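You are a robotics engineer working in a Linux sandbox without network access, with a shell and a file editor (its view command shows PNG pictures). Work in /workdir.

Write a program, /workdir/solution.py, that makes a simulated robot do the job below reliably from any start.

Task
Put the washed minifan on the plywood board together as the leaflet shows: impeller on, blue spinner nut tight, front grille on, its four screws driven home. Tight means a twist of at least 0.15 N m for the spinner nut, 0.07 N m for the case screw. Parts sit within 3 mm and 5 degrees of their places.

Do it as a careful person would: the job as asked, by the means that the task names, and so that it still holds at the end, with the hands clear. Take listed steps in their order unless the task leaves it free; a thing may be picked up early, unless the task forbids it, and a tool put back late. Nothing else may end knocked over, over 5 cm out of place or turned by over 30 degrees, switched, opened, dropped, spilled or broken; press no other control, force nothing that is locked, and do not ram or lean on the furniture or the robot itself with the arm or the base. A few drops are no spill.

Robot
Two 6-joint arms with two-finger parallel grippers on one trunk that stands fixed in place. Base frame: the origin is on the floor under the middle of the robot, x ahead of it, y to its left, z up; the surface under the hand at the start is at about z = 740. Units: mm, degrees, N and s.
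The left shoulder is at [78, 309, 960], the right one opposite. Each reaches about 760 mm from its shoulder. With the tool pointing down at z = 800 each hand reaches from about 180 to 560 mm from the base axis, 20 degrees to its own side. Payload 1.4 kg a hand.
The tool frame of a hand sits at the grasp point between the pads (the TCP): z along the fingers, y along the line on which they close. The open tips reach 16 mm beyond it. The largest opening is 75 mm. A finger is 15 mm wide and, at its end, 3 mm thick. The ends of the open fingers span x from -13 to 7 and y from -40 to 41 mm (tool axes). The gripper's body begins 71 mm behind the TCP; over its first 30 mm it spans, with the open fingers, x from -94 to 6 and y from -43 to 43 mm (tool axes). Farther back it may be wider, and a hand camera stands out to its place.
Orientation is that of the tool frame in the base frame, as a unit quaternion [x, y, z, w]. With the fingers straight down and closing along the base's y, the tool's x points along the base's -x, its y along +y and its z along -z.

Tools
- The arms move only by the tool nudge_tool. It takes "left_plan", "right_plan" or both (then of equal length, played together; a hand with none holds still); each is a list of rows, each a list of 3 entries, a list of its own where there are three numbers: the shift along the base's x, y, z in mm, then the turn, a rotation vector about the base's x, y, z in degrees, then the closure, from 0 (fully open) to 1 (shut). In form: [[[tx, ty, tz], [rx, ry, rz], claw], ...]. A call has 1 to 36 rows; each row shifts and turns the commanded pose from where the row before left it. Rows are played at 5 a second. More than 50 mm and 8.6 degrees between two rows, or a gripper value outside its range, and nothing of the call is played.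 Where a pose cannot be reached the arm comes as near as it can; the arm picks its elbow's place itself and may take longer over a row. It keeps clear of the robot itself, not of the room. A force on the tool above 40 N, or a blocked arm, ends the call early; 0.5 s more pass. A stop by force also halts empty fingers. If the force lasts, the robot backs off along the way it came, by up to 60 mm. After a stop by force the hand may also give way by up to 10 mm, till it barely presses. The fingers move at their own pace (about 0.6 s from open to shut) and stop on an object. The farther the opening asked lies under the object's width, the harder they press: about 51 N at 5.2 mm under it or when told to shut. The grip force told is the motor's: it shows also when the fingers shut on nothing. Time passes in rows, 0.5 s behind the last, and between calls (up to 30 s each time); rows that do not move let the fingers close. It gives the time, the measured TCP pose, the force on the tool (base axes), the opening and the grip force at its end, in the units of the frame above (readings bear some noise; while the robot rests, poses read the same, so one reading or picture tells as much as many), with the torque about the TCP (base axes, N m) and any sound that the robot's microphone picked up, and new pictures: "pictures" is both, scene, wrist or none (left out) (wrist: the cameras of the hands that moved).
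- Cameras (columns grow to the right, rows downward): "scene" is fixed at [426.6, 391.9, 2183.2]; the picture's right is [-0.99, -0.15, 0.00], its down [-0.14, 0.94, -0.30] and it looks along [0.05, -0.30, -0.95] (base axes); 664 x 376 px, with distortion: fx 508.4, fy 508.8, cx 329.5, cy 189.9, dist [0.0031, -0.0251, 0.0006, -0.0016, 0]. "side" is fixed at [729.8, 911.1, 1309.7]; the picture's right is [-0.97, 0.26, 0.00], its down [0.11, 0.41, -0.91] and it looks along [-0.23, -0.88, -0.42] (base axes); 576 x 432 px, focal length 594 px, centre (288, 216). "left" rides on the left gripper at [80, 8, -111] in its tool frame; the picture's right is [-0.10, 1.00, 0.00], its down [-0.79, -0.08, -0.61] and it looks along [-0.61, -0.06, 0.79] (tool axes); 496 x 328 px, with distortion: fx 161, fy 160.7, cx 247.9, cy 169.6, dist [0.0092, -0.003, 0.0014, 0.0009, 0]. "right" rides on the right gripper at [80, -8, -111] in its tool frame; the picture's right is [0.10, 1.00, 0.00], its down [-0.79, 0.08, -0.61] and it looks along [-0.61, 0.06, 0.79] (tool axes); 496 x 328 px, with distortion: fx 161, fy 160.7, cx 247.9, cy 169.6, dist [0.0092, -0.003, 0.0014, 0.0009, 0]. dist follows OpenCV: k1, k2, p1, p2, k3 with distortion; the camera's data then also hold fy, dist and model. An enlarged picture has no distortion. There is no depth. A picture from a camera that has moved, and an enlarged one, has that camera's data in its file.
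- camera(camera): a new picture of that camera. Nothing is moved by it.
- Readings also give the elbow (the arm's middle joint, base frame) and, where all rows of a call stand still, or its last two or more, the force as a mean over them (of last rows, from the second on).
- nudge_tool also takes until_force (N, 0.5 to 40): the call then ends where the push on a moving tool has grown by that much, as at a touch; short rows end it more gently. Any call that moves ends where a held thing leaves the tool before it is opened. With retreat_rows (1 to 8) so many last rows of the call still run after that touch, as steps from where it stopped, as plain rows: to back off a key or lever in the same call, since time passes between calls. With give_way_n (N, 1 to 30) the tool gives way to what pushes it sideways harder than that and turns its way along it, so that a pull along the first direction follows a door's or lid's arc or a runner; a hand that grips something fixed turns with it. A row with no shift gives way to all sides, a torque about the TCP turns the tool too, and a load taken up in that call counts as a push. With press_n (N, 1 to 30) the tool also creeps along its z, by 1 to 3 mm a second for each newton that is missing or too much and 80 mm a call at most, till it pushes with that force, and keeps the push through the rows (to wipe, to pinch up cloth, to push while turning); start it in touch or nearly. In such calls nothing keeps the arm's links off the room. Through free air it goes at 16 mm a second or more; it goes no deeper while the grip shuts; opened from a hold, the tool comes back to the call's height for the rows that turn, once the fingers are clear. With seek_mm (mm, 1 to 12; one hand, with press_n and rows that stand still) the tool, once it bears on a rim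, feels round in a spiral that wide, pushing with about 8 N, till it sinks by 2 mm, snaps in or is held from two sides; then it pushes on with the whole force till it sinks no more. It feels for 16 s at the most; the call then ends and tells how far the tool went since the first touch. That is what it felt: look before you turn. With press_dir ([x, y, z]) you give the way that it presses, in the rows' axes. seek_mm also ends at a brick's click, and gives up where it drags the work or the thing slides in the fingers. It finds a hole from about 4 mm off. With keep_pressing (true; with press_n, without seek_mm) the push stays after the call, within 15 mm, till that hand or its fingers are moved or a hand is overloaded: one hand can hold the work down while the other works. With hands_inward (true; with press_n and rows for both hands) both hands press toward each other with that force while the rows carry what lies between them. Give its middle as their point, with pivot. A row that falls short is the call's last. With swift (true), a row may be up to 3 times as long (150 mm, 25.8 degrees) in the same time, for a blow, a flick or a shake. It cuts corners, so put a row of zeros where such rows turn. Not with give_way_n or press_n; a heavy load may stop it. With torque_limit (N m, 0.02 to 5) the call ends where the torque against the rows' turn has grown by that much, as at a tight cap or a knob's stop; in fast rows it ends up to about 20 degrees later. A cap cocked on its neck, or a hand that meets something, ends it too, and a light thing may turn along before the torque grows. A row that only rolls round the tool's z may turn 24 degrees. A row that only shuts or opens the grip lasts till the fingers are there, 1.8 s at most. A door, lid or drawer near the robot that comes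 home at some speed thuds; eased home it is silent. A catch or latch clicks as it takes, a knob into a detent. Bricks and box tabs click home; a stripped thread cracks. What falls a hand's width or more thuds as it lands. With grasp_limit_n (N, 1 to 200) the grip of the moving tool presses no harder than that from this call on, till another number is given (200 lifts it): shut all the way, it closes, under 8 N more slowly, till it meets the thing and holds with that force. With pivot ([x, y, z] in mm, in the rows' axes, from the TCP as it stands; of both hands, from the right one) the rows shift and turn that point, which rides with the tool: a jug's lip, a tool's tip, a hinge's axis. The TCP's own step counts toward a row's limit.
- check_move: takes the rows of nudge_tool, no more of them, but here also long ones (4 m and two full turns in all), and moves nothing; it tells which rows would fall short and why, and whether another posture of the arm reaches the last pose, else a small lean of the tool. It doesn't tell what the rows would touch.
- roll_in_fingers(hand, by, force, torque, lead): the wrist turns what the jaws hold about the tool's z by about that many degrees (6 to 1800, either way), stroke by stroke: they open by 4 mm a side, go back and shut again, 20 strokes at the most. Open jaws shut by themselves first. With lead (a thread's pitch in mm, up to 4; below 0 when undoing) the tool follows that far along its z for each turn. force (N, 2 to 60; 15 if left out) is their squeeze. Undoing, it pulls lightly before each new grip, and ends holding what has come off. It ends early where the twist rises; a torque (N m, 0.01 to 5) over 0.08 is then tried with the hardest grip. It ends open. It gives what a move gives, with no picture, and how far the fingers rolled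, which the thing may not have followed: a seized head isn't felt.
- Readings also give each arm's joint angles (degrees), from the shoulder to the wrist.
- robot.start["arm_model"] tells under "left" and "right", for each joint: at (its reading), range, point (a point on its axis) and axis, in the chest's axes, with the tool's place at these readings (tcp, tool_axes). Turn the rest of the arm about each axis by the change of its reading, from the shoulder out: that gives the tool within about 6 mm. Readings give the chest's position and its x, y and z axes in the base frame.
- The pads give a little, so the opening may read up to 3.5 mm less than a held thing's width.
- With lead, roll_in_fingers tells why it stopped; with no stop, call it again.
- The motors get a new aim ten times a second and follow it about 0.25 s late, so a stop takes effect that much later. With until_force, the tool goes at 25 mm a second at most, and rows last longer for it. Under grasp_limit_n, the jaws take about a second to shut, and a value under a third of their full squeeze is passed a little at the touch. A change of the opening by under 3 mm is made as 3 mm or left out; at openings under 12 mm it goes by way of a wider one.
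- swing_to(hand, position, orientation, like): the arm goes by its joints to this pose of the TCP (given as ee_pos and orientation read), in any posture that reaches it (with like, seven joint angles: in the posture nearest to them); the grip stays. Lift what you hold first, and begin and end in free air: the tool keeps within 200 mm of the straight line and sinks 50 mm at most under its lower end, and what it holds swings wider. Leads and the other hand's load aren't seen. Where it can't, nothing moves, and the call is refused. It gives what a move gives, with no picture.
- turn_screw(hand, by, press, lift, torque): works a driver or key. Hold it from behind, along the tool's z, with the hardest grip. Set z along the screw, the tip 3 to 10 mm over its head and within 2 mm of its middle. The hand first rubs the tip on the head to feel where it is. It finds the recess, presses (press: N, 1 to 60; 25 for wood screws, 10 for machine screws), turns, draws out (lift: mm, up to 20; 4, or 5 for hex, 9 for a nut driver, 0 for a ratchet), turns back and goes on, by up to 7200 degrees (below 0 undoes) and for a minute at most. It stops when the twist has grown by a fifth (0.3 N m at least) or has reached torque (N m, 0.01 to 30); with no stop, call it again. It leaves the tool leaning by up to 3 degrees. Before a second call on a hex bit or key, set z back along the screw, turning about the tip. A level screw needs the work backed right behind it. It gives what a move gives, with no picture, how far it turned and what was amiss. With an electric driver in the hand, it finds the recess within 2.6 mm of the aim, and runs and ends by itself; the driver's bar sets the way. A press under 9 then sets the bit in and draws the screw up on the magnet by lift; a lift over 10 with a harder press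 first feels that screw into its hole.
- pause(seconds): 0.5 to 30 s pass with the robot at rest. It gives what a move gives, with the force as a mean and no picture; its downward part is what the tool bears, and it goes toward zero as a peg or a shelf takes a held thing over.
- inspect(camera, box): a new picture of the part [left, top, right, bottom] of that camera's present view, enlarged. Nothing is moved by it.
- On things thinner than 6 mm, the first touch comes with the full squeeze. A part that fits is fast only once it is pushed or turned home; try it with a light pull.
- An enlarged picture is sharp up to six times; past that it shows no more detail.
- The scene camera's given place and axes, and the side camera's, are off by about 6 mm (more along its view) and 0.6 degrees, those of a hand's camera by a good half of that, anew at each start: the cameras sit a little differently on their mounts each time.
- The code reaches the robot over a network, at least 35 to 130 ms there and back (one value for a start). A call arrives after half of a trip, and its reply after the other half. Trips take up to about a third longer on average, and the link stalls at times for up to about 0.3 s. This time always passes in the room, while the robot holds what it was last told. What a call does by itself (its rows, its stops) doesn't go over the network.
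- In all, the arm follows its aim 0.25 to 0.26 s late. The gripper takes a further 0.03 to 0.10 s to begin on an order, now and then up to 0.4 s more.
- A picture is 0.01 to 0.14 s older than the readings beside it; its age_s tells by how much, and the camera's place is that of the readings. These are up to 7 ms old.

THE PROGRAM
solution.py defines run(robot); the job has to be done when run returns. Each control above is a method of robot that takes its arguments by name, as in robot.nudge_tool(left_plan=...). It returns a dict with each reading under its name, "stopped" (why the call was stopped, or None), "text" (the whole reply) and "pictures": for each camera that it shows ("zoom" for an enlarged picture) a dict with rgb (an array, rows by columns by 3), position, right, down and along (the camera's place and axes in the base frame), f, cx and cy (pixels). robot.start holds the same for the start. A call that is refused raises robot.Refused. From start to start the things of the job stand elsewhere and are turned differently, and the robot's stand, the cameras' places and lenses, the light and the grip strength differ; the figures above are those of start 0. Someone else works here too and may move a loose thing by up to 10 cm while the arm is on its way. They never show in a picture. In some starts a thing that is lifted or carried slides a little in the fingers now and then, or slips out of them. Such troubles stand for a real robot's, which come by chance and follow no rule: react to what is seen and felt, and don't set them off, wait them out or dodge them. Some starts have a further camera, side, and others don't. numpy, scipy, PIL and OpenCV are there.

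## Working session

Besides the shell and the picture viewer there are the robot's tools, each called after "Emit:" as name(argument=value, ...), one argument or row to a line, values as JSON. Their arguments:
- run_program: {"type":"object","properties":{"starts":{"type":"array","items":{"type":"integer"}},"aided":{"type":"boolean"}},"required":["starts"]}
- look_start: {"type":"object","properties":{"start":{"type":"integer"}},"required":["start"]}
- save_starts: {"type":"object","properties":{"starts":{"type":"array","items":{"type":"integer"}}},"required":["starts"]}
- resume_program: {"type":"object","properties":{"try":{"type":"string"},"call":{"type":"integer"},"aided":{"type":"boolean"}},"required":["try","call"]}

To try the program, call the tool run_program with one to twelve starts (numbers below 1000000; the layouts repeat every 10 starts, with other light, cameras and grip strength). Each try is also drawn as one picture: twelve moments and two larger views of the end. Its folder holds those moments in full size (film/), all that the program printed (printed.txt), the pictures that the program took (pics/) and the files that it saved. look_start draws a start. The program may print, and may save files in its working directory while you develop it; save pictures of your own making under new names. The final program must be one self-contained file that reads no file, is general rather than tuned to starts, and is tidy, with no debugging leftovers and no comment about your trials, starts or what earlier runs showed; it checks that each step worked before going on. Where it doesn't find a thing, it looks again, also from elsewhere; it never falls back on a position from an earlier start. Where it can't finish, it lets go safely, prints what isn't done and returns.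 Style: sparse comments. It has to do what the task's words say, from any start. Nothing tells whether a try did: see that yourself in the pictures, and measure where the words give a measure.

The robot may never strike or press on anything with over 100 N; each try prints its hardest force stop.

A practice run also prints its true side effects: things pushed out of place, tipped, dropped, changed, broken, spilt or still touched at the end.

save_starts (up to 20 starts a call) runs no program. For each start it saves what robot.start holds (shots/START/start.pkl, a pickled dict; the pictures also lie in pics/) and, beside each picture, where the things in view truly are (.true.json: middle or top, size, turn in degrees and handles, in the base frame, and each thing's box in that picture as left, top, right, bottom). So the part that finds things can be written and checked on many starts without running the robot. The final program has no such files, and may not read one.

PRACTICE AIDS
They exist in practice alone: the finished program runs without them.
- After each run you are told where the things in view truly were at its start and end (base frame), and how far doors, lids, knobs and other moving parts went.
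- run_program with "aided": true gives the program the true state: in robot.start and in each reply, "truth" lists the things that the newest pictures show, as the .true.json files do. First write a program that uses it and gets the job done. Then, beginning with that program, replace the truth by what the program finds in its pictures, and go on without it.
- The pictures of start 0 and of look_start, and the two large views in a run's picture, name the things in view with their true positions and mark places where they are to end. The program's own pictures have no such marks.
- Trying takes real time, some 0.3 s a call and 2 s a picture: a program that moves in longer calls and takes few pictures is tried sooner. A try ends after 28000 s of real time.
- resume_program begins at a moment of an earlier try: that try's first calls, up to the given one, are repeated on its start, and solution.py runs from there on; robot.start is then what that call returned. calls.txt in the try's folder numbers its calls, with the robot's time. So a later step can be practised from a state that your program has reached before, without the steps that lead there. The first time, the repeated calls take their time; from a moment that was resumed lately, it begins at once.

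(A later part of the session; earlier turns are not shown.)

```bash
cd /workdir && cat src/f_loose.py src/g_fan.py
```

```text
# ---------------------------------------------------------------- loose things

class Part:
    """A loose thing: its outline, the ball round it, its grip, its outermost points and how it lies on the board."""

    def __init__(self, name, model, middle, radius, grip, width, hull, patch=None, side=1, turns=(0,), rest=np.eye(4)):
        self.name, self.model, self.middle, self.radius, self.hull = name, model, middle * Z, radius, np.array(hull)
        self.grip, self.width, self.opening = grip * Z, width, min(width + min(24, 1.5 * width), OPEN)
        self.patch, self.side, self.turns, self.rest = patch, side, turns, rest


def circle(radius):
    return [radius * rot(Z * a)[:, 0] for a in range(0, 360, 30)]


IMPELLER = Part("impeller", impeller, 22, 35, 18, 32, circle(70), (Ground.white, 8500, 10))
NUT = Part("spinner nut", nut, 10, 25, 6.5, 27.5, [0 * Z], (Ground.blue, 800, 2), -1)
GRILLE = Part("grille", grille, 15, 140, 21, 42, circle(130), (Ground.yellow, 36000, 14), -1, (0, 30, 60), shift(z=4.7))
DRIVER = Part("screwdriver", screwdriver, 102, 120, DRIVER_REACH, 34, [0 * Z, 100 * Z, 205 * Z], (Ground.black, 2100, 4), 1,
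              (0, 180), pose((-157, 0, 7), rot(Y * 87.5)))
STANDING_SCREW = Part("screw", screw_in_holder, -14, 18, -7, 9, [-SCREW * Z])
HELD_SCREW = Part("screw", screw, -9, 12, -7, 9, [-SCREW * Z])


def look(hand, part, guess, doubt, tries=3):
    """The part's pose as the hand sees it near the guess, or None."""
    radius = part.radius + 2.5 * np.sqrt(doubt[0, 0])
    fit = Fit(hand.shot(at(guess, part.middle), radius), part.model, guess, doubt, tries)
    return fit.pose if fit.score > 0.55 and fit.count > 30 else None


def search(hand, part):
    """Looks over the board for the part, then at it from close by."""
    mask, area, bridge = part.patch
    doubt = carried(spread(12, 12, 3, 0.6, 0.6, 10 if len(part.turns) > 1 else 0.1), part.rest)
    for x, y in ((200, -20), (100, -130), (280, 60), (0, 100), (-150, -100), (-250, 60)):
        if not look_from(hand, at(hand.board, (part.side * x, y, -RIM_HEIGHT)), 380, 5, gap=OPEN):
            continue
        ground = Ground(hand.shot(), hand.board, at(part.rest, part.middle)[2] - RIM_HEIGHT, 450, 280)
        ground.seen &= np.linalg.norm(ground.points[..., :2], axis=2) > 125
        for point, way in list(ground.blobs(mask(ground), area, bridge))[:3]:
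            if not look_from(hand, at(hand.board, point), 170 + part.radius, 5):
                continue
            shot = hand.shot(at(hand.board, point), 1.2 * part.radius + 30)
            guesses = [hand.board @ shift(*point[:2], -RIM_HEIGHT) @ spin(way + a) @ part.rest for a in part.turns]
            fit = max((Fit(shot, part.model, guess, doubt, 6) for guess in guesses), key=lambda fit: fit.score)
            if fit.score > 0.55 and fit.count > 40:
                return fit.pose
    raise Failed(f"the {part.name} was not found")


def least_lean(hand, points, swings=(0,)):
    """The most upright lean at which the hand reaches all the points, also when swung round them."""
    reaches = lambda lean: all(hand.room(gripping(p, hand.toward(p) + a, lean)) > 4 for p in points for a in swings)
    return next((lean for lean in range(10, 48, 2) if reaches(lean)), 48)


def comes_down(hand, grip):
    return hand.clear(grip) and hand.can(shift(z=35) @ grip, grip)


def upright_grip(hand, part, seen, place, swings=(0,)):
    """A way to take the standing part, as a function of its pose, with which it can be stood at the place."""
    point = at(seen, part.grip)
    lean = max(least_lean(hand, [point + 35 * Z]), least_lean(hand, [place + part.grip + z * Z for z in (0, 45)], swings))
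    for aside in sorted(range(-90, 91, 15), key=abs):
        yaw = hand.toward(point) + aside
        if comes_down(hand, gripping(point, yaw, lean)):
            return lambda T: gripping(at(T, part.grip), yaw, lean)
    return None


def holds(hand, part):
    return abs(hand.gap + 1.5 - part.width) < 3.5


def take(hand, part, seen, grip, force=35):
    """Takes the part up from about where it was seen. Returns its pose in the hand, or None."""
    hand.travel(shift(z=35) @ grip(seen), gap=part.opening)
    seen = look(hand, part, seen, carried(spread(5, 5, 2.5, 0.5, 0.5, 1), part.rest))
    if seen is None:
        return None
    hand.move(shift(z=20) @ grip(seen), grip(seen), pace=(7, 4), rest=1)
    for _ in range(2):
        hand.settle(grip(seen), within=0.8)
        before, closer = grip(seen), look(hand, part, seen, carried(spread(1.5, 0.4), part.rest))
        seen = seen if closer is None else closer
        if norm(offset(before, grip(seen))[:3]) < 1.5:
            break
    held = inv(hand.pose) @ seen
    held[1, 3] -= at(held, part.grip)[1]
    hand.move(gap=0, rest=1, grasp_limit_n=force)
    if holds(hand, part) and not hand.move(shift(z=25) @ hand.pose, pace=(5, 4)) and holds(hand, part):
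        return held
    hand.move(gap=part.opening, rest=1)
    return None


def pick(hand, part, place, swings=(0,)):
    for _ in range(4):
        seen = search(hand, part)
        grip = upright_grip(hand, part, seen, place, swings)
        if grip is None:
            raise Failed(f"the {part.name} lies out of reach")
        held = take(hand, part, seen, grip)
        if held is not None:
            return held
    raise Failed(f"the {part.name} could not be picked up")


class Load:
    """A part in a hand, to be brought upright over a spot of the fan. Heights are those of its origin over the rim."""

    def __init__(self, hand, part, held, spot=0 * Z):
        self.hand, self.part, self.held, self.spot, self.frame = hand, part, held, spot, hand.board
        self.yaw, hand.load = hand.toward(at(hand.board, spot)), at(held, part.hull)

    def goal(self, z, swing=0, aside=0 * Z):
        T = self.frame @ pose(self.spot + aside + z * Z)
        now = heading(np.cross((T @ inv(self.held))[:3, 1], Z))
        turn = self.yaw + swing - now
        return T @ spin(turn - wrap(turn, 90) if self.part is GRILLE else turn) @ inv(self.held)

    def place(self):
        return at(inv(self.frame) @ self.hand.pose, self.held[:3, 3]) - self.spot

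    def swing(self):
        return wrap(heading(np.cross(self.hand.pose[:3, 1], Z)) - self.yaw)

    def in_hand(self):
        """Looks how the part sits in the fingers. False if it is not there."""
        for doubt, tries in ((spread(1, 1.5), 3), (spread(5, 5), 18)) if holds(self.hand, self.part) else ():
            seen = look(self.hand, self.part, self.hand.pose @ self.held, carried(doubt, pose(-self.part.grip)), tries)
            if seen is not None:
                self.held = inv(self.hand.pose) @ seen
                return True
        return False

    def set_on(self, model, hover, above, passed, swing=0):
        """Carries the part over the fan and lowers it till it has passed a height, anew where it catches."""
        hand, ahead = self.hand, rot(Z * (self.yaw + swing)) @ X @ self.frame[:3, :3]
        hand.travel(self.goal(hover, swing), -RIM_HEIGHT)
        for step in (0, 0, 1.5, -1.5):
            if not self.in_hand():
                return False
            seen = sight(hand, model)
            self.frame = hand.board if seen is None else seen
            hand.settle(self.goal(above, swing, step * ahead), self.held[:3, 3])
            hand.move(self.goal(passed - 4, swing, step * ahead), pace=(2, 2), rest=1)
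            if self.place()[2] < passed:
                return holds(hand, self.part)
            hand.move(self.goal(hover, swing), pace=(5, 4))
        raise Failed(f"the {self.part.name} does not go into its place")

    def let_go(self, opening=None):
        self.hand.load = self.hand.load[:0]
        self.hand.relax()
        self.hand.move(gap=opening or self.part.opening, rest=1)
        self.hand.move(shift(z=15) @ self.hand.pose, shift(z=45) @ self.hand.pose, pace=(8, 4))


# ---------------------------------------------------------------- impeller, nut and grille

IMPELLER_SEAT, NUT_SEAT, NUT_TWIST = -41, -11, 0.3


def sits(hand, part, z, model=cage):
    """The offset of the part from its seat at this height, as a look from above shows it, or None."""
    seat = inspect_fan(hand, model, ((230, 15, 0),)) @ shift(z=z)
    seen = look(hand, part, seat, spread(1, 1, 4, 0.5, 0.5, 0.1), 6)
    return None if seen is None else offset(seat, seen)


def put_impeller(hand):
    for _ in range(4):
        load = Load(hand, IMPELLER, pick(hand, IMPELLER, at(hand.board, IMPELLER_SEAT * Z)))
        if load.set_on(cage, 25, 4, -6):
            hand.move(load.goal(IMPELLER_SEAT - 5), pace=(3, 2), rest=1)
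        load.let_go()
        miss = sits(hand, IMPELLER, IMPELLER_SEAT)
        if miss is not None and norm(miss[:3]) < 3:
            return
    raise Failed("the impeller is not on its shaft")


def arc(step, start, end, pose_at):
    return [pose_at(a) for a in np.linspace(start, end, int(np.ceil(abs(end - start) / step)) + 1)[1:]]


def put_nut(hand):
    for _ in range(4):
        load = Load(hand, NUT, pick(hand, NUT, at(hand.board, NUT_SEAT * Z), (-45, 45)))
        if load.set_on(cage, 12, 4, -3.5, 45):
            return run_nut_down(load)
        load.let_go()
    raise Failed("the spinner nut is not on the shaft")


def run_nut_down(load):
    hand, z = load.hand, load.place()[2] - 1.5
    for _ in range(45):
        turned = lambda a: load.goal(z, a)
        if hand.move(*arc(7.5, 45, -45, turned), torque_limit=0.15) or hand.twist > 0.15:
            start = load.swing()
            for swing in np.arange(start - 5, max(start - 50, -55), -5):
                hand.move(turned(swing), rest=2)
                if hand.twist > NUT_TWIST:
                    return load.let_go()
        z = max(z - 0.25, NUT_SEAT)
        hand.move(gap=38, rest=1)
        hand.move(*arc(15, load.swing(), 45, turned), pace=(50, 20), swift=True)
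        hand.move(gap=0, rest=1)
    raise Failed("the spinner nut does not come tight")


def put_grille(hand):
    for _ in range(4):
        load = Load(hand, GRILLE, pick(hand, GRILLE, hand.board[:3, 3]))
        if load.set_on(cage, 30, 8, 2):
            return load.let_go()
        load.let_go()
    raise Failed("the grille is not on the cage")
```

```bash
cd /workdir && cat src/h_screws.py src/i_drive.py; cat dev/hooks.py dev/prep.py dev/mk.sh dev/rs.sh; cat dev/e19.py dev/e20.py dev/e21.py
```

```text
# ---------------------------------------------------------------- the screws

def put_screw(hand, full, hole):
    """Takes a screw from the farthest of the full holders that suits, and stands it in the hole."""
    distance = lambda k: norm(at(hand.board, HOLDERS[k]) - hand.base)
    for k in 2 * sorted(full, key=distance, reverse=True):
        seen = hand.board @ pose(HOLDERS[k] + STANDING * Z)
        grip = upright_grip(hand, STANDING_SCREW, seen, at(hand.board, hole + SCREW * Z))
        held = None if grip is None else take(hand, STANDING_SCREW, seen, grip)
        if held is not None:
            full.remove(k)
            load = Load(hand, HELD_SCREW, held, hole + SCREW * Z)
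            placed = load.set_on(grille, 22, 11, 3)
            load.let_go(13.5)
            if placed:
                return
    raise Failed("a screw could not be put in")


def handle_grip(turn, lean):
    """A grip on the lying screwdriver, as a function of its pose. With turn 180 the tip is on the camera's side."""
    return lambda T: pose(at(T, DRIVER.grip) + 6 * Z, leaning(heading(-T[:3, 2]) + turn, lean))


DRIVING_GRIP = handle_grip(180, DRIVER_LEAN - 90)
CARRYING_GRIPS = [handle_grip(turn, lean) for lean in (0, 20, 35, -20) for turn in (0, 180)]


def free_places(hand, near):
    """Poses in which the screwdriver lies free on the board and the driving grip reaches it, the least turned first."""
    places = [shift(x, y, -RIM_HEIGHT) @ spin(a) @ shift(x=55) @ DRIVER.rest
              for x in (230, 260, 290) for y in (0, 30, 60) for a in range(0, 360, 15)]
    for place in sorted(places, key=lambda T: between(T[:3, 2], near[:3, 2]) + 0.2 * norm(T[:2, 3] - near[:2, 3])):
        p = at(place, np.linspace(0, 205, 12)[:, None] * Z)[:, :2]
        free = (abs(p) < (355, 140)).all() and np.hypot(*p.T).min() > 145
        if free and np.linalg.norm(p[:, None] - HOLDERS[:, :2], axis=2).min() > 55:
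            grip = DRIVING_GRIP(hand.board @ place)
            if min(hand.room(grip), hand.room(shift(z=35) @ grip)) > 14 and comes_down(hand, grip):
                yield place


def lay_driver(load, place):
    """Lays the screwdriver down at a pose on the board."""
    hand = load.hand
    goal = lambda z: hand.board @ shift(z=z) @ place @ inv(load.held)
    hand.travel(goal(25), -RIM_HEIGHT)
    if load.in_hand():
        hand.move(goal(-4), pace=(3, 2), rest=1)
    load.let_go()


def move_driver(hand, seen, places):
    """Moves the screwdriver to the first of the places to which a grip leads. Returns that place, or None."""
    grips = [grip for grip in CARRYING_GRIPS if comes_down(hand, grip(seen))]
    for place in places:
        for grip in (grip for grip in grips if comes_down(hand, grip(hand.board @ place))):
            held = take(hand, DRIVER, seen, grip)
            if held is not None:
                lay_driver(Load(hand, DRIVER, held), place)
            return place
    raise Failed("the screwdriver lies out of reach")


def take_driver(hand):
    for _ in range(6):
        seen = search(hand, DRIVER)
        if hand.room(DRIVING_GRIP(seen)) < 5 or not comes_down(hand, DRIVING_GRIP(seen)):
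            move_driver(hand, seen, free_places(hand, inv(hand.board) @ seen))
            continue
        held = take(hand, DRIVER, seen, DRIVING_GRIP, 200)
        if held is not None:
            return Load(hand, DRIVER, held)
    raise Failed("the screwdriver could not be picked up")


# ---------------------------------------------------------------- driving

LOOSE, SEATED, RECESS, PUSH, SCREW_TWIST = 14.2, 11.5, 2.5, 8, 0.15
SWINGS = np.linspace(DRIVER_SWING, -DRIVER_SWING, 9)


def sight_tip(eye, hole, tip):
    """From where the eye is: its ray, the screw's head and the driver's pose, in the board's frame."""
    seen = sight(eye, grille)
    frame = eye.board if seen is None else seen
    shot = eye.shot(at(frame, hole + 65 * Z), 60)
    point = Fit(shot, driver_tip, frame @ tip, carried(spread(4, 4, 3, 2, 2, 0.1), shift(z=-DRIVER_REACH)), 18)
    shot.hide(at(point.pose, [p + z * Z for p in circle(3.5) for z in (2, 40)]))
    top = Fit(shot, head_on_ear, frame @ pose(hole + LOOSE * Z), spread(1.5, 1.5, 2, 0.5, 0.5, 0.1), 6)
    if min(top.score, point.score) < 0.5:
        return None
    top, point, camera = (inv(frame) @ T for T in (top.pose, point.pose, shot.camera))
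    return unit(point[:3, 3] - camera[:3, 3]), top[:3, 3], point


def crossing(rays, points):
    across = [np.eye(3) - np.outer(ray, ray) for ray in rays]
    return np.linalg.solve(sum(across), sum(P @ p for P, p in zip(across, points)))


def watch_tip(load, eye, sides):
    """The way from the screw's head to the tip and the driver's axis, as the other hand sees them from two sides."""
    tip, sights = inv(load.frame) @ load.hand.pose @ load.held, []
    for side in sides:
        for aside in (30, 22, 38, 12):
            if look_from(eye, at(eye.board, load.spot + 40 * Z), 400, 30, side * aside):
                found = sight_tip(eye, load.spot, tip)
                if found:
                    sights.append(found)
                    break
        else:
            raise Failed("the screwdriver's tip is not to be seen")
    rays, tops, tips = zip(*sights)
    axis = unit(np.cross(*(np.cross(ray, T[:3, 2]) for ray, T in zip(rays, tips))))
    return crossing(rays, [T[:3, 3] - top for T, top in zip(tips, tops)]), axis * np.sign(axis[2]), crossing(rays, tops) - load.spot


def aim_driver(load, way, axis):
    tip = inv(load.frame) @ load.hand.pose @ load.held
    tilt = rot(np.degrees(np.cross(tip[:3, 2], axis)))
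    load.held = inv(load.hand.pose) @ load.frame @ pose(load.spot + LOOSE * Z + way, tilt @ tip[:3, :3])


# ======== development only
import pickle, time, sys
np.set_printoptions(precision=2, suppress=True, linewidth=190)
_log = None; _n = [0]; _t0 = time.time()
def log(*a):
    global _log
    _log = _log or open('log.txt', 'w')
    print(*a, file=_log, flush=True)
class Spy:
    def __init__(s, r): s.r = r; s.n = 0; s.last = r.start
    def __getattr__(s, k):
        f = getattr(s.r, k)
        if not callable(f) or k == 'Refused': return f
        def g(**kw):
            o = f(**kw); s.n += 1; s.last = o; return o
        return g
def truth(o):
    th = {}
    for t in o.get('truth', []): th.setdefault(t['name'], []).append(t)
    return th
_move = Hand.move
def _lmove(s, *a, **k):
    r = _move(s, *a, **k); o = s.reply; b = inv(s.board) @ s.pose
    log('#%d %s t%.1f %s at' % (s.robot.n, sys._getframe(1).f_code.co_name, o['time'], s.side[0]), b[:3, 3], 'err', s.reading[:3, 3] - s.aim[:3, 3], rotvec(s.reading @ inv(s.aim)),
        'F', s.force, 'M', o[s.side + '_moment'], 'gap', s.gap, o[s.side + '_grasp_force'], r or '', note(o))
    return r
Hand.move = _lmove
_fit = Fit.__init__
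def _lfit(s, shot, model, guess, doubt, tries=4):
    t = time.time(); _fit(s, shot, model, guess, doubt, tries); _n[0] += 1
    name = 'f%03d_%s' % (_n[0], model.__name__.strip('<>'))
    log('   ', name, 'score %.2f n %d' % (s.score, s.count), 'off', offset(guess, s.pose), '%.1fs' % (time.time() - t))
    pickle.dump(dict(rgb=cv2.imencode('.png', shot.rgb.astype(np.uint8))[1], free=cv2.imencode('.png', shot.free)[1], f=shot.f, centre=shot.centre, camera=shot.camera, guess=guess, doubt=doubt, tries=tries,
                     pose=s.pose, score=s.score, information=s.information, meta=getattr(shot, 'meta', None), model=model.__name__, pixel=Edges(shot, model, s.pose).pixel), open(name + '.pkl', 'wb'))
Fit.__init__ = _lfit
def keep(shot, name):
    pickle.dump(dict(rgb=cv2.imencode('.png', shot.rgb.astype(np.uint8))[1], free=cv2.imencode('.png', shot.free)[1], f=shot.f, centre=shot.centre, camera=shot.camera, meta=getattr(shot, 'meta', None)), open(name + '.pkl', 'wb'))
STIFF = []
_take = Hand.take
def _ltake(s, o):
    _take(s, o)
    if hasattr(s, 'aim'):
        T = s.reading; J = slopes(lambda x: np.r_[forward(s.base, s.joints + x)[:3, 3] / 1000 * 57.296, rotvec(forward(s.base, s.joints + x) @ inv(T))], 6)
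        STIFF.append(np.r_[inverse(s.base, s.aim) - s.joints, -J.T @ np.r_[s.force, o[s.side + '_moment']], s.joints]); np.save('stiff.npy', STIFF)
Hand.take = _ltake
def true_board(o):
    t = truth(o).get('fan board'); return t and (t[0]['centre'], t[0]['yaw'])
def note(o):
    return ' | '.join(l for l in o['text'].split('\n') if not l.startswith(('left_', 'right_', 'time:', 'chest', 'truth', 'left joints', 'right joints')) and l.strip())[:330]
import base64, zlib
def checkpoint(robot, name, hands, **more):
    st = {h.side: {k: v for k, v in h.__dict__.items() if k not in ('robot', 'reply', 'wide', 'claw_')} for h in hands}
    for h in hands: st[h.side]['wide'] = (h.wide.f, h.wide.centre, h.wide.free.shape)
    pickle.dump(dict(call=robot.n, hands=st, more=more), open('ck_%s.pkl' % name, 'wb')); log('CHECKPOINT', name, robot.n)
def restore(robot):
    d = pickle.loads(base64.b64decode(STATE)); hs = []; robot.n = d['call']
    for side in ('left', 'right'):
        h = Hand.__new__(Hand); h.__dict__.update(d['hands'][side]); h.robot = robot; f, c, sh = h.wide
        h.wide = Shot(dict(rgb=np.zeros(sh + (3,)), f=f, cx=c[0], cy=c[1]), np.eye(4)); h.reply = robot.start; hs.append(h)
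    return hs[0], hs[1], d['more']
def tell(robot, *names):
    for t in robot.last.get('truth', []):
        if t['name'] in names: log('      TRUE', t['name'], t['centre'], t['yaw'], t['tilt'], t['foot_top_z'])
def snap(hand, name, point, radius):
    s = hand.shot(point, radius); keep(s, name); return s
_shot = Hand.shot
def _lshot(s, *a, **k):
    r = _shot(s, *a, **k); o = s.robot.last; z = o['pictures']['zoom']
    r.meta = dict(side=s.side, base=s.base, joints=s.joints, bias=s.bias, mount=s.mount, board=s.board, gap=s.gap, aim=s.aim, q7=s.reply[s.side + '_joint angles'], nominal=Shot(z).camera, hand=s.pose)
    return r
Hand.shot = _lshot
def prepare(robot):
    R,L=Hand(robot,'right'),Hand(robot,'left')
    L.park(); find_board(R); calibrate(R); log('board',R.board[:3,3],heading(R.board[:3,0]),R.bias,true_board(robot.last))
    L.expect_board(R.board,25,4)
    way=working_way(L,R); log('way',way); home=R.board
    D=slide_board(R,way if way is not None else np.array([180,-100,0.]))
    R.expect_board(R.board@D,12,4); inspect_fan(R); L.expect_board(R.board,15,3); log('again',working_way(L,R),R.board[:3,3],heading(R.board[:3,0]),true_board(robot.last))
    R.park(); calibrate(L); log('board',L.board[:3,3],heading(L.board[:3,0]),L.bias); L.park()
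    checkpoint(robot,'ready',(L,R),home=home)
    return L,R,home
#!/bin/bash
cd /workdir; cat src/*.py dev/hooks.py "$@" > solution.py; python3 -m py_compile solution.py
#!/bin/bash
# rs.sh runs/NNN_startK/ck_x.pkl dev/eN.py
cd /workdir; (cat src/*.py dev/hooks.py; python3 -c "
import base64,pickle,sys
b=open('$1','rb').read(); print('STATE =',repr(base64.b64encode(b).decode())); print('call',pickle.loads(b)['call'],file=sys.stderr)"; cat $2) > solution.py; python3 -m py_compile solution.py
def run(robot):
    robot=Spy(robot); L,R,home=prepare(robot)
    put_impeller(R); tell(robot,'fan impeller'); R.park(); checkpoint(robot,'imp',(L,R),home=home)
    put_nut(L); log('nut sits',sits(L,NUT,NUT_SEAT)); tell(robot,'fan impeller','spinner nut'); checkpoint(robot,'nut',(L,R),home=home)
    put_grille(L); b=L.board; log('grille',offset(b,inspect_fan(L,grille))); tell(robot,'front grille','motor cage'); L.park(); checkpoint(robot,'grille',(L,R),home=home)
    h=R; inspect_fan(h,grille); full=[0,1,2,3]
    for hole in sorted(HOLES,key=lambda p:-norm(at(h.board,p)-h.base)):
        try: log('HOLE',hole); put_screw(h,full,hole); snap(h,'in_%d'%len(full),at(h.board,hole+12*Z),20); tell(robot,'case screw','front grille')
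        except Failed as e: log('FAILED',e)
    checkpoint(robot,'screws',(L,R),home=home)
    load=take_driver(h); log('held',load.held[:3,3],load.held[:3,2]); load.in_hand(); tell(robot,'cross screwdriver')
    checkpoint(robot,'driver',(L,R),home=home,held=load.held)
def screw_truth(robot,p):
    ts=[t for t in truth(robot.last).get('case screw',[]) if norm((np.array(t['centre'])-p)[:2])<25]
    return [(t['centre'],t['yaw'],t['tilt']) for t in ts]
def run(robot):
    robot=Spy(robot); L,R,more=restore(robot); h=R
    hole=HOLES[2]; load=Load(R,DRIVER,more['held'],hole); P=at(R.board,hole)
    h.travel(load.goal(LOOSE+20,50),-RIM_HEIGHT); h.settle(load.goal(LOOSE+10,50),load.held[:3,3],1)
    old=load.held; aim_driver(load,L); log('held change',offset(old,load.held),'place',load.place()); tell(robot,'cross screwdriver','case screw')
    h.settle(load.goal(LOOSE+5,50),load.held[:3,3]); log('place',load.place())
    s=sight_tip(L,hole,inv(load.frame)@h.pose@load.held); log('sight',s, s and s[1]-s[0]*(s[0]@(s[1]-load.place()+LOOSE*Z)))
    checkpoint(robot,'aimed',(L,R),home=more['home'],held=load.held)
    z=LOOSE-RECESS
    h.move(load.goal(z-2,50),pace=(2,2),rest=1); log('place',load.place(),screw_truth(robot,P)); snap(L,'touch',at(L.board,hole+14*Z),10)
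    h.move(*(h.pushing(load.goal(z-1,50),f) for f in (2,4,6,8)),rest=1); log('place',load.place(),offset(load.goal(z,50),h.pose),screw_truth(robot,P)); snap(L,'pushed',at(L.board,hole+14*Z),10)
    s=sight_tip(L,hole,inv(load.frame)@h.pose@load.held); log('sight',s)
    L.move(shift(-20,70,40)@L.pose)
    miss=load.place()-z*Z
    for a in SWINGS[1:]:
        h.move(*(h.pushing(load.goal(z,b,miss),8) for b in (a+6.25,a)),rest=1); miss=load.place()-z*Z
        snap(L,'s%d'%a,at(L.board,hole+14*Z),10); log('swing',a,load.swing(),'place',load.place(),'tilt',(inv(load.frame)@h.pose@load.held)[:2,2]*57.3,screw_truth(robot,P))
def screw_truth(robot,p):
    th=truth(robot.last); ts=[t for t in th.get('case screw',[]) if norm((np.array(t['centre'])-p)[:2])<25]
    return [(t['centre'],t['yaw'],t['tilt']) for t in ts],[(t['centre'],t['yaw'],t['tilt'],t['foot_top_z']) for t in th.get('cross screwdriver',[])]
def run(robot):
    robot=Spy(robot); L,R,more=restore(robot); h=R; held=more['held']
    for hole in HOLES[[0,3,2]]:
        load=Load(R,DRIVER,held,hole); P=at(R.board,hole); z=LOOSE-RECESS
        h.travel(load.goal(LOOSE+20,50),-RIM_HEIGHT); h.move(load.goal(LOOSE+12,50),pace=(4,4),rest=1)
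        for k in range(2):
            way,axis,top=watch_tip(load,L,(1,-1)); log('AIR way',way,'axis',axis[:2]*57.3,'top',top,'place',load.place()-LOOSE*Z,screw_truth(robot,P))
            aim_driver(load,way,axis)
            for up in (9,6,3):
                h.aim=h.reading; h.move(load.goal(LOOSE+up,50),pace=(3,3)); log('   place',load.place()-LOOSE*Z)
            s=sight_tip(L,hole,inv(load.frame)@h.pose@load.held)
            if s: d=s[2][:3,3]-s[1]-load.place()+LOOSE*Z; log('residual',d-s[0]*(s[0]@d))
            h.aim=h.reading; h.move(load.goal(z-2,50),pace=(2,2),rest=1)
            way,axis,top=watch_tip(load,L,(-1,1)); log('DOWN way',way,'axis',axis[:2]*57.3,'top',top,'place',load.place()-LOOSE*Z,screw_truth(robot,P))
            if norm(way[:2])<1.5 and way[2]<-.5: break
            h.move(load.goal(LOOSE+12,50),pace=(4,4),rest=1)
        held=load.held
        if hole[1]<0 and hole[0]>0: break
        h.move(load.goal(LOOSE+20,50),pace=(4,4)); L.park()
    L.park(); checkpoint(robot,'in',(L,R),home=more['home'],held=load.held)
```

```bash
cd /workdir && ls runs | tail -30; cat dev/lg.py; ls runs/028_start1 | head -80; cut -c1-260 runs/028_start1/log.txt | tail -60
```

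```text
016_start4
017_start0
017_start2
017_start3
017_start4
018_start2
019_start2
020_start0
020_start2
020_start3
020_start4
020_start7
020_start9
021_start2
022_start2
023_start2
024_start2
025_start0
025_start1
025_start2
025_start3
025_start4
025_start5
025_start6
025_start7
025_start8
025_start9
026_start1
027_start1
028_start1
import sys,re
f=sys.argv[1]; f=f if f.endswith('.txt') else f'/workdir/runs/{f}/log.txt'
a=int(sys.argv[2]) if len(sys.argv)>2 else 0; b=int(sys.argv[3]) if len(sys.argv)>3 else 10**9
skip=sys.argv[4].split(',') if len(sys.argv)>4 else []
n=a if a==0 else -1
for l in open(f):
    m=re.match(r'#(\d+) (\S+)',l)
    if m: n=int(m[1])
    if a<=n<=b and not (m and (m[2] in skip or '#' in skip) and 'stopped' not in l and 'reach' not in l and 'sound' not in l):
        l=re.sub(r'\[ +','[',re.sub(r' +',' ',l.rstrip())); l=re.sub(r'(\d\.\d)\d+',r'\1',l) if m else l
        print(l[:260])
calls.txt
ck_in.pkl
f001_grille.pkl
f002_driver_tip.pkl
f003_head_on_ear.pkl
f004_grille.pkl
f005_driver_tip.pkl
f006_head_on_ear.pkl
f007_grille.pkl
f008_driver_tip.pkl
f009_head_on_ear.pkl
f010_grille.pkl
f011_driver_tip.pkl
f012_head_on_ear.pkl
f013_grille.pkl
f014_driver_tip.pkl
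f015_head_on_ear.pkl
f016_grille.pkl
f017_driver_tip.pkl
f018_head_on_ear.pkl
f019_grille.pkl
f020_driver_tip.pkl
f021_head_on_ear.pkl
f022_grille.pkl
f023_driver_tip.pkl
f024_head_on_ear.pkl
f025_grille.pkl
f026_driver_tip.pkl
f027_head_on_ear.pkl
f028_grille.pkl
f029_driver_tip.pkl
f030_head_on_ear.pkl
f031_grille.pkl
f032_driver_tip.pkl
f033_head_on_ear.pkl
f034_grille.pkl
f035_driver_tip.pkl
f036_head_on_ear.pkl
f037_grille.pkl
f038_driver_tip.pkl
f039_head_on_ear.pkl
f040_grille.pkl
f041_driver_tip.pkl
f042_head_on_ear.pkl
f043_grille.pkl
f044_driver_tip.pkl
f045_head_on_ear.pkl
f046_grille.pkl
f047_driver_tip.pkl
f048_head_on_ear.pkl
f049_grille.pkl
f050_driver_tip.pkl
f051_head_on_ear.pkl
f052_grille.pkl
f053_driver_tip.pkl
f054_head_on_ear.pkl
f055_grille.pkl
f056_driver_tip.pkl
f057_head_on_ear.pkl
f058_grille.pkl
f059_driver_tip.pkl
f060_head_on_ear.pkl
f061_grille.pkl
f062_driver_tip.pkl
f063_head_on_ear.pkl
f064_grille.pkl
f065_driver_tip.pkl
f066_head_on_ear.pkl
f067_grille.pkl
f068_driver_tip.pkl
f069_head_on_ear.pkl
f070_grille.pkl
f071_driver_tip.pkl
f072_head_on_ear.pkl
f073_grille.pkl
f074_driver_tip.pkl
f075_head_on_ear.pkl
f076_grille.pkl
f077_driver_tip.pkl
f078_head_on_ear.pkl
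    f068_driver_tip score 0.75 n 62 off [ 1.27 -1.43 -0.82  0.    0.22 -0.  ] 0.2s
    f069_head_on_ear score 0.75 n 80 off [-0.88  0.72  1.68  0.05  0.06  0.  ] 0.1s
#502 travel t708.6 l at [  17.53 -232.13  262.61] err [-0.35  0.87 -1.45] [ 0.09 -0.02  0.32] F [-1.3  0.7 -0.8] M [-0.03, -0.05, -0.01] gap 65.8 0.1  
    f070_grille score 0.81 n 357 off [ 0.18  0.28  0.12 -0.01 -0.1   0.13] 0.2s
    f071_driver_tip score 0.69 n 62 off [-1.57  1.18 -0.34  0.03 -0.18 -0.  ] 0.2s
    f072_head_on_ear score 0.72 n 80 off [-0.15  1.4   1.43  0.01 -0.02  0.  ] 0.1s
AIR way [ 2.29 -2.29 12.14] axis [-0.36 -0.6 ] top [-0.56  0.38 16.54] place [ 1.31  1.19 11.22] ([([411.0, -39.0, 846.0], -138.0, 0)], [([407.0, -41.0, 967.0], -83.0, 86, [864.0, 1071.0])])
#505 run t710.5 r at [ 77.45 -72.61 180.05] err [-0.05  0.03  0.75] [ 0.19 -0.06 -0.11] F [-0.1 -0.2  0.2] M [0.0, 0.03, -0.03] gap 32.5 57.3  
   place [-0.44 -0.36  9.84]
#506 run t711.5 r at [ 77.14 -72.28 175.5 ] err [ 0.43  0.01 -0.75] [ 0.31 -0.04 -0.  ] F [-1.7  0.4 -1.1] M [-0.04, 0.02, -0.01] gap 32.5 57.2  
   place [-0.89 -0.28  5.29]
#507 run t712.4 r at [ 76.65 -72.57 173.1 ] err [ 0.51  0.5  -0.05] [-0.08  0.07  0.18] F [ 2.4 -0.4 -0.1] M [0.03, 0.05, -0.02] gap 32.5 57.4  
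   place [-0.43  0.03  2.87]
    f073_grille score 0.79 n 357 off [ 0.14  0.25  0.05 -0.01 -0.1   0.11] 0.1s
    f074_driver_tip score 0.75 n 75 off [-0.72 -1.38  1.58  0.33  0.13  0.  ] 0.2s
    f075_head_on_ear score 0.65 n 59 off [-0.07  1.29  1.15 -0.03  0.    0.  ] 0.1s
residual [-0.29  0.39  0.23]
#510 run t714.8 r at [ 77.54 -73.87 169.87] err [-0.95  0.86  4.15] [0.39 0.16 0.13] F [ 0.9 -1.1  4.9] M [-0.32, 0.06, -0.02] gap 32.5 56.6  
#512 travel t716.4 l at [  17.49 -230.91  263.9 ] err [ 0.14 -0.1  -0.15] [ 0.22 -0.25 -0.03] F [ 0.2  0.2 -0.1] M [0.01, -0.03, 0.02] gap 65.8 0.0  
    f076_grille score 0.80 n 358 off [ 0.86 -0.24 -0.12 -0.09  0.01 -0.08] 0.2s
    f077_driver_tip score 0.70 n 80 off [-1.98 -2.66  2.16  0.19  0.04 -0.  ] 0.2s
    f078_head_on_ear score 0.61 n 49 off [-0.38  1.48  1.4  -0.01  0.01  0.  ] 0.1s
#516 travel t721.5 l at [ 182.39 -207.56  261.79] err [-0.82 -0.08 -0.36] [-0.45 -0.   -0.65] F [-0.9  2.7 -1.8] M [-0.01, -0.01, 0.0] gap 65.8 0.1  
    f079_grille score 0.75 n 344 off [ 0.06 -0.17  0.16 -0.05  0.01  0.04] 0.1s
    f080_driver_tip score 0.68 n 82 off [-2.12 -3.6   0.95 -0.29  0.34 -0.  ] 0.2s
    f081_head_on_ear score 0.68 n 49 off [-0.7   0.78  1.61  0.   -0.01  0.  ] 0.1s
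DOWN way [-0.01  0.07 -0.19] axis [-0.12  0.27] top [-0.62  0.8  16.09] place [-0.24 -2.41 -0.32] ([([411.0, -39.0, 846.0], -138.0, 0)], [([411.0, -43.0, 955.0], -86.0, 87, [852.0, 1058.0])])
#519 run t724.1 r at [ 77.63 -73.09 181.64] err [-0.52  0.24 -0.55] [0.1 0.1 0.1] F [-1.2  1.2 -2.1] M [0.04, 0.02, 0.04] gap 32.5 57.1  
#521 travel t725.7 l at [ 181.68 -206.82  261.86] err [ 0.18 -0.15 -0.3 ] [-0.06 -0.03  0.05] F [-0.5  1.3 -1.4] M [-0.01, 0.01, -0.01] gap 65.8 0.0  
    f082_grille score 0.75 n 344 off [ 0.87  0.14 -0.04 -0.07 -0.03 -0.03] 0.1s
    f083_driver_tip score 0.77 n 61 off [-1.97 -4.08 -0.03 -0.89  0.55 -0.  ] 0.2s
    f084_head_on_ear score 0.73 n 80 off [-1.05  0.63  1.63  0.03  0.04  0.  ] 0.1s
#525 travel t730.7 l at [  16.51 -230.94  263.66] err [ 0.88  0.58 -0.39] [-0.06 -0.07  0.52] F [ 0.7 -0.1  0.4] M [0.0, 0.01, 0.01] gap 65.8 0.1  
    f085_grille score 0.79 n 357 off [ 0.53 -0.22 -0.26 -0.07 -0.06  0.02] 0.2s
    f086_driver_tip score 0.74 n 61 off [-3.34 -2.71  0.88  0.13  0.84 -0.  ] 0.2s
    f087_head_on_ear score 0.73 n 80 off [-0.43  1.54  1.55  0.05 -0.01  0.  ] 0.1s
AIR way [ 0.95  1.22 11.48] axis [-0.5   0.13] top [-0.8   0.47 16.48] place [ 0.28 -0.92 11.42] ([([411.0, -39.0, 846.0], -138.0, 0)], [([411.0, -44.0, 967.0], -88.0, 86, [864.0, 1070.0])])
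#528 run t732.4 r at [ 78.2  -74.31 179.66] err [ 0.06 -0.38  0.55] [-0.23 -0.12  0.11] F [ 3.8 -0.6 -0.4] M [-0.02, 0.01, 0.05] gap 32.5 57.1  
   place [0.35 1.06 9.51]
#529 run t733.5 r at [ 77.97 -74.2  176.37] err [ 0.34 -0.29  0.25] [-0.12  0.07 -0.05] F [-2.8  0.3 -1.5] M [-0.02, 0.02, -0.01] gap 32.5 56.8  
   place [0.29 0.57 6.22]
#530 run t734.5 r at [ 77.79 -74.38 172.46] err [ 0.41 -0.01 -0.85] [ 0.04 -0.16 -0.31] F [ 2.6 -0.1  0.5] M [-0.02, 0.05, 0.02] gap 32.5 56.9  
   place [-0.71  0.43  2.32]
    f088_grille score 0.80 n 357 off [ 0.3  -0.19 -0.03 -0.03 -0.01  0.04] 0.2s
    f089_driver_tip score 0.70 n 77 off [-0.3  -0.43  0.96  0.24 -0.2   0.  ] 0.2s
    f090_head_on_ear score 0.63 n 53 off [-0.32  1.48  1.31 -0.02  0.03  0.  ] 0.1s
residual [ 0.33 -0.79 -0.56]
#533 run t737.0 r at [ 77.81 -74.92 169.51] err [0.05 0.36 3.75] [ 0.34  0.03 -0.19] F [ 0.7 -1.6  4.7] M [-0.24, 0.1, 0.01] gap 32.5 57.1  
#535 travel t738.6 l at [  17.56 -230.92  264.68] err [ 0.08 -0.13  0.63] [-0.03 -0.21  0.13] F [-0.8  0.4  0.3] M [-0.01, -0.04, 0.02] gap 65.8 0.1  
    f091_grille score 0.80 n 358 off [ 1.91  0.34  0.01 -0.04  0.02 -0.17] 0.1s
    f092_driver_tip score 0.68 n 78 off [-1.87 -1.99  1.42 -0.04 -0.05  0.  ] 0.2s
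    f093_head_on_ear score 0.60 n 47 off [-1.11  1.56  1.24 -0.02 -0.01  0.  ] 0.1s
#539 travel t743.6 l at [ 182.6  -206.67  262.57] err [-0.37 -0.86  0.43] [-0.14  0.27 -0.73] F [-0.1  2.  -1.8] M [-0.02, 0.01, 0.0] gap 65.8 0.0  
    f094_grille score 0.75 n 345 off [-1.03 -0.6   0.23 -0.11  0.02  0.15] 0.2s
    f095_driver_tip score 0.69 n 82 off [-1.93 -2.9   0.38 -0.33  0.35 -0.  ] 0.2s
    f096_head_on_ear score 0.64 n 49 off [-0.52  0.98  1.55 -0.01  0.    0.  ] 0.1s
DOWN way [ 0.1  -0.14 -0.03] axis [ 0.12 -0.07] top [-0.98  1.73 15.03] place [-0.84 -1.05 -0.62] ([([411.0, -38.0, 846.0], -138.0, 0)], [([410.0, -42.0, 955.0], -81.0, 87, [852.0, 1058.0])])
#542 run t746.2 r at [ 78.52 -75.12 181.52] err [-0.62  0.04 -0.55] [0.3  0.38 0.03] F [ 1.   0.4 -1.3] M [0.02, 0.0, 0.01] gap 32.5 57.1  
#543 travel t751.7 l at [-178.81 -498.3   169.72] err [-1.16  1.63 -0.71] [0.59 0.05 0.6 ] F [ 0.  -0.6  0. ] M [-0.01, -0.04, -0.03] gap 65.8 0.0  
CHECKPOINT in 543
```

```bash
cd /workdir && for d in runs/026_start1 runs/027_start1; do echo == $d; grep -v "^    f" $d/log.txt | cut -c1-250 | tail -42; done
```

```text
== runs/026_start1
#382 travel t570.8 r at [ 83.72  81.04 188.86] err [ 0.8  -1.51  0.09] [-1.13  1.04 -0.4 ] F [ 0.5 -0.3 -0.1] M [-0.02, 0.04, 0.0] gap 32.5 57.1  
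#383 settle t571.9 r at [ 83.22  79.34 177.73] err [ 0.32  0.07 -1.21] [0.14 0.02 0.12] F [ 1.8 -0.5 -0.7] M [-0.05, 0.02, -0.04] gap 32.5 57.3  
#385 travel t577.8 l at [ 113.55 -103.7   248.71] err [ 0.82 -0.86  0.14] [-0.1   0.26  0.21] F [-1.4  2.3 -2.3] M [-0.03, -0.03, -0.02] gap 65.8 0.0  
#389 travel t581.3 l at [ 17.37 -98.58 250.23] err [0.71 0.51 1.07] [-0.11 -0.22 -0.07] F [ 0.4 -0.5  0.9] M [0.01, 0.01, 0.04] gap 65.8 0.1  
#393 travel t584.3 l at [ -45.87 -104.84  214.31] err [-0.33  0.89 -0.16] [ 0.21 -0.28  0.12] F [-2.1  1.7 -1.6] M [0.01, 0.06, -0.01] gap 65.8 0.1  
== runs/027_start1
#382 travel t571.0 r at [ 82.17 -69.27 189.62] err [ 0.75 -1.26  0.89] [-1.33  0.62 -0.2 ] F [ 0.3 -0.1 -0.3] M [0.01, 0.04, 0.02] gap 32.2 57.0  
#383 settle t572.0 r at [ 81.56 -70.15 178.55] err [ 0.87 -0.11 -0.41] [-0.03  0.04 -0.03] F [2.  0.7 0.2] M [-0.01, 0.02, -0.01] gap 32.2 56.6  
#385 travel t577.1 l at [ 114.02 -237.5   264.  ] err [-0.05 -0.47  0.15] [0.05 0.32 0.03] F [ 0.7 -1.1  1.2] M [0.03, 0.01, 0.01] gap 65.8 0.1  
#389 travel t580.2 l at [  26.66 -232.75  265.1 ] err [ 1.96 -0.24  0.81] [-0.31 -0.21  0.35] F [-1.4  1.2 -2. ] M [-0.02, -0.04, 0.0] gap 65.8 0.0  
held change [-6.42  4.21 -0.93  1.09  0.03  0.  ] place [ 7.12  2.08 22.83]
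      TRUE case screw [517.0, -153.0, 848.0] -165.0 0 [839.0, 858.0]
      TRUE case screw [411.0, -39.0, 846.0] -138.0 0 [837.0, 855.0]
      TRUE cross screwdriver [408.0, -48.0, 963.0] -96.0 85 [860.0, 1066.0]
#392 settle t581.8 r at [ 77.83 -74.54 174.97] err [-0.94 -0.56  0.06] [ 0.39  0.37 -0.09] F [-2.8 -0.7 -1.9] M [0.05, -0.03, -0.05] gap 31.8 57.1  
#393 settle t582.8 r at [ 76.35 -74.92 174.76] err [-0.14  0.64 -0.24] [ 0.02 -0.07  0.04] F [ 3.1  0.  -0.8] M [0.03, 0.04, 0.05] gap 31.8 57.3  
#394 settle t583.6 r at [ 76.41 -74.55 174.35] err [ 0.06  0.34 -0.64] [ 0.02 -0.07  0.04] F [-0.8 -0.6  0. ] M [0.03, 0.03, 0.04] gap 31.8 57.0  
place [-0.43 -0.15 18.58]
sight (array([ 0.25,  0.65, -0.72]), array([-0.17,  3.94,  3.15]), array([ 0.  , -0.02,  1.  ])) [-1.05  1.59  5.74]
CHECKPOINT aimed 396
#397 run t586.2 r at [ 75.22 -75.28 171.54] err [0.58 1.7  5.86] [ 0.84 -0.43  0.07] F [ 0.  -0.6  5.3] M [-0.31, 0.1, -0.03] gap 31.8 57.2  
place [-3.88 -1.86 15.82] [([411.0, -39.0, 846.0], -138.0, 0)]
#399 run t588.0 r at [ 75.73 -73.83 169.48] err [ 5.02 10.3  19.71] [ 4.74 -2.98  2.  ] F [-2.3  0.7  8.6] M [-0.08, 0.01, -0.03] gap 31.8 57.0  
place [-2.5   0.57 13.72] [-1.94 -1.04 -0.56  0.19 -0.39 -0.37] [([411.0, -39.0, 846.0], -138.0, 0)]
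sight (array([ 0.24,  0.65, -0.72]), array([ 0.51,  5.06, -0.1 ]), array([ 0.  , -0.02,  1.  ]))
#403 run t590.2 l at [   1.61 -282.27  294.52] err [0. 0. 0.] [0. 0. 0.] F [ 0.3  0.3 -1.3] M [0.03, -0.01, -0.02] gap 65.8 0.1 out of reach left hand out of reach, approached as far as the arm can: row 3 (row 3: joint 4 at its end (1 is at the shoul
#404 run t591.4 r at [ 74.98 -74.26 170.23] err [ 8.82 10.55 20.2 ] [ 4.23 -4.78  2.  ] F [ 0.5 -0.9  8.9] M [-0.02, 0.05, -0.02] gap 31.8 56.9  
swing 37.5 37.64187813094321 place [-3.59  0.41 14.48] tilt [ 0.56 -0.07] [([411.0, -39.0, 846.0], -150.0, 0)]
#406 run t592.8 r at [ 74.62 -74.48 170.25] err [13.32 11.24 23.57] [ 3.99 -5.76  1.67] F [-0.5 -0.4  9.9] M [-0.2, 0.11, 0.01] gap 31.8 57.4  
swing 25.0 25.336054105508282 place [-3.23  0.59 14.49] tilt [ 0.18 -0.13] [([411.0, -39.0, 846.0], -162.0, 0)]
#408 run t594.2 r at [ 75.26 -74.94 170.78] err [16.52 12.65 27.57] [ 4.04 -6.85  1.08] F [1.5 0.2 9.5] M [-0.13, 0.07, 0.02] gap 31.8 57.0  
swing 12.5 12.789972532449099 place [-3.12  1.61 15.01] tilt [ 0.27 -0.56] [([411.0, -39.0, 846.0], -175.0, 0)]
#410 run t595.6 r at [ 74.93 -74.28 171.08] err [18.48 13.66 29.18] [ 4.16 -6.89  0.7 ] F [-0.9 -0.5  7.3] M [0.01, -0.04, -0.03] gap 31.8 56.7  
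swing 0.0 0.5029449853157075 place [-2.89  2.83 15.32] tilt [-0.   -0.63] [([411.0, -39.0, 846.0], 173.0, 0)]
#412 run t597.0 r at [ 75.44 -74.78 170.97] err [17.17 13.93 27.95] [ 4.21 -6.55  0.46] F [-0.9 -0.9  8.5] M [-0.03, 0.14, -0.01] gap 31.8 56.8  
swing -12.5 -11.635177781689748 place [-2.2   2.65 15.21] tilt [-0.11 -0.61] [([411.0, -39.0, 846.0], 163.0, 0)]
#414 run t598.4 r at [ 75.55 -74.81 171.45] err [16.23 11.83 25.44] [ 3.9  -5.85 -0.35] F [-1.  -1.3  6.6] M [0.03, -0.04, 0.06] gap 31.8 57.2  
swing -25.0 -24.290708922741317 place [-1.83  2.45 15.68] tilt [-0.22 -0.4 ] [([411.0, -39.0, 846.0], 157.0, 0)]
#416 run t599.8 r at [ 75.47 -75.   171.87] err [14.35  8.19 21.26] [ 2.91 -5.23 -0.62] F [-0.3 -0.5  6.1] M [0.04, -0.04, -0.01] gap 31.8 57.0  
swing -37.5 -36.49343247358061 place [-1.51  2.55 16.1 ] tilt [-0.35 -0.36] [([411.0, -39.0, 846.0], 149.0, 0)]
#418 run t601.2 r at [ 75.65 -75.81 171.61] err [11.65  3.76 17.19] [ 1.02 -4.99 -1.33] F [ 0.2 -0.6  6.5] M [0.01, 0.02, 0.06] gap 31.8 57.0  
swing -50.0 -49.429194438406256 place [-0.77  2.38 15.85] tilt [-0.49 -0.45] [([411.0, -39.0, 846.0], 144.0, 0)]
```

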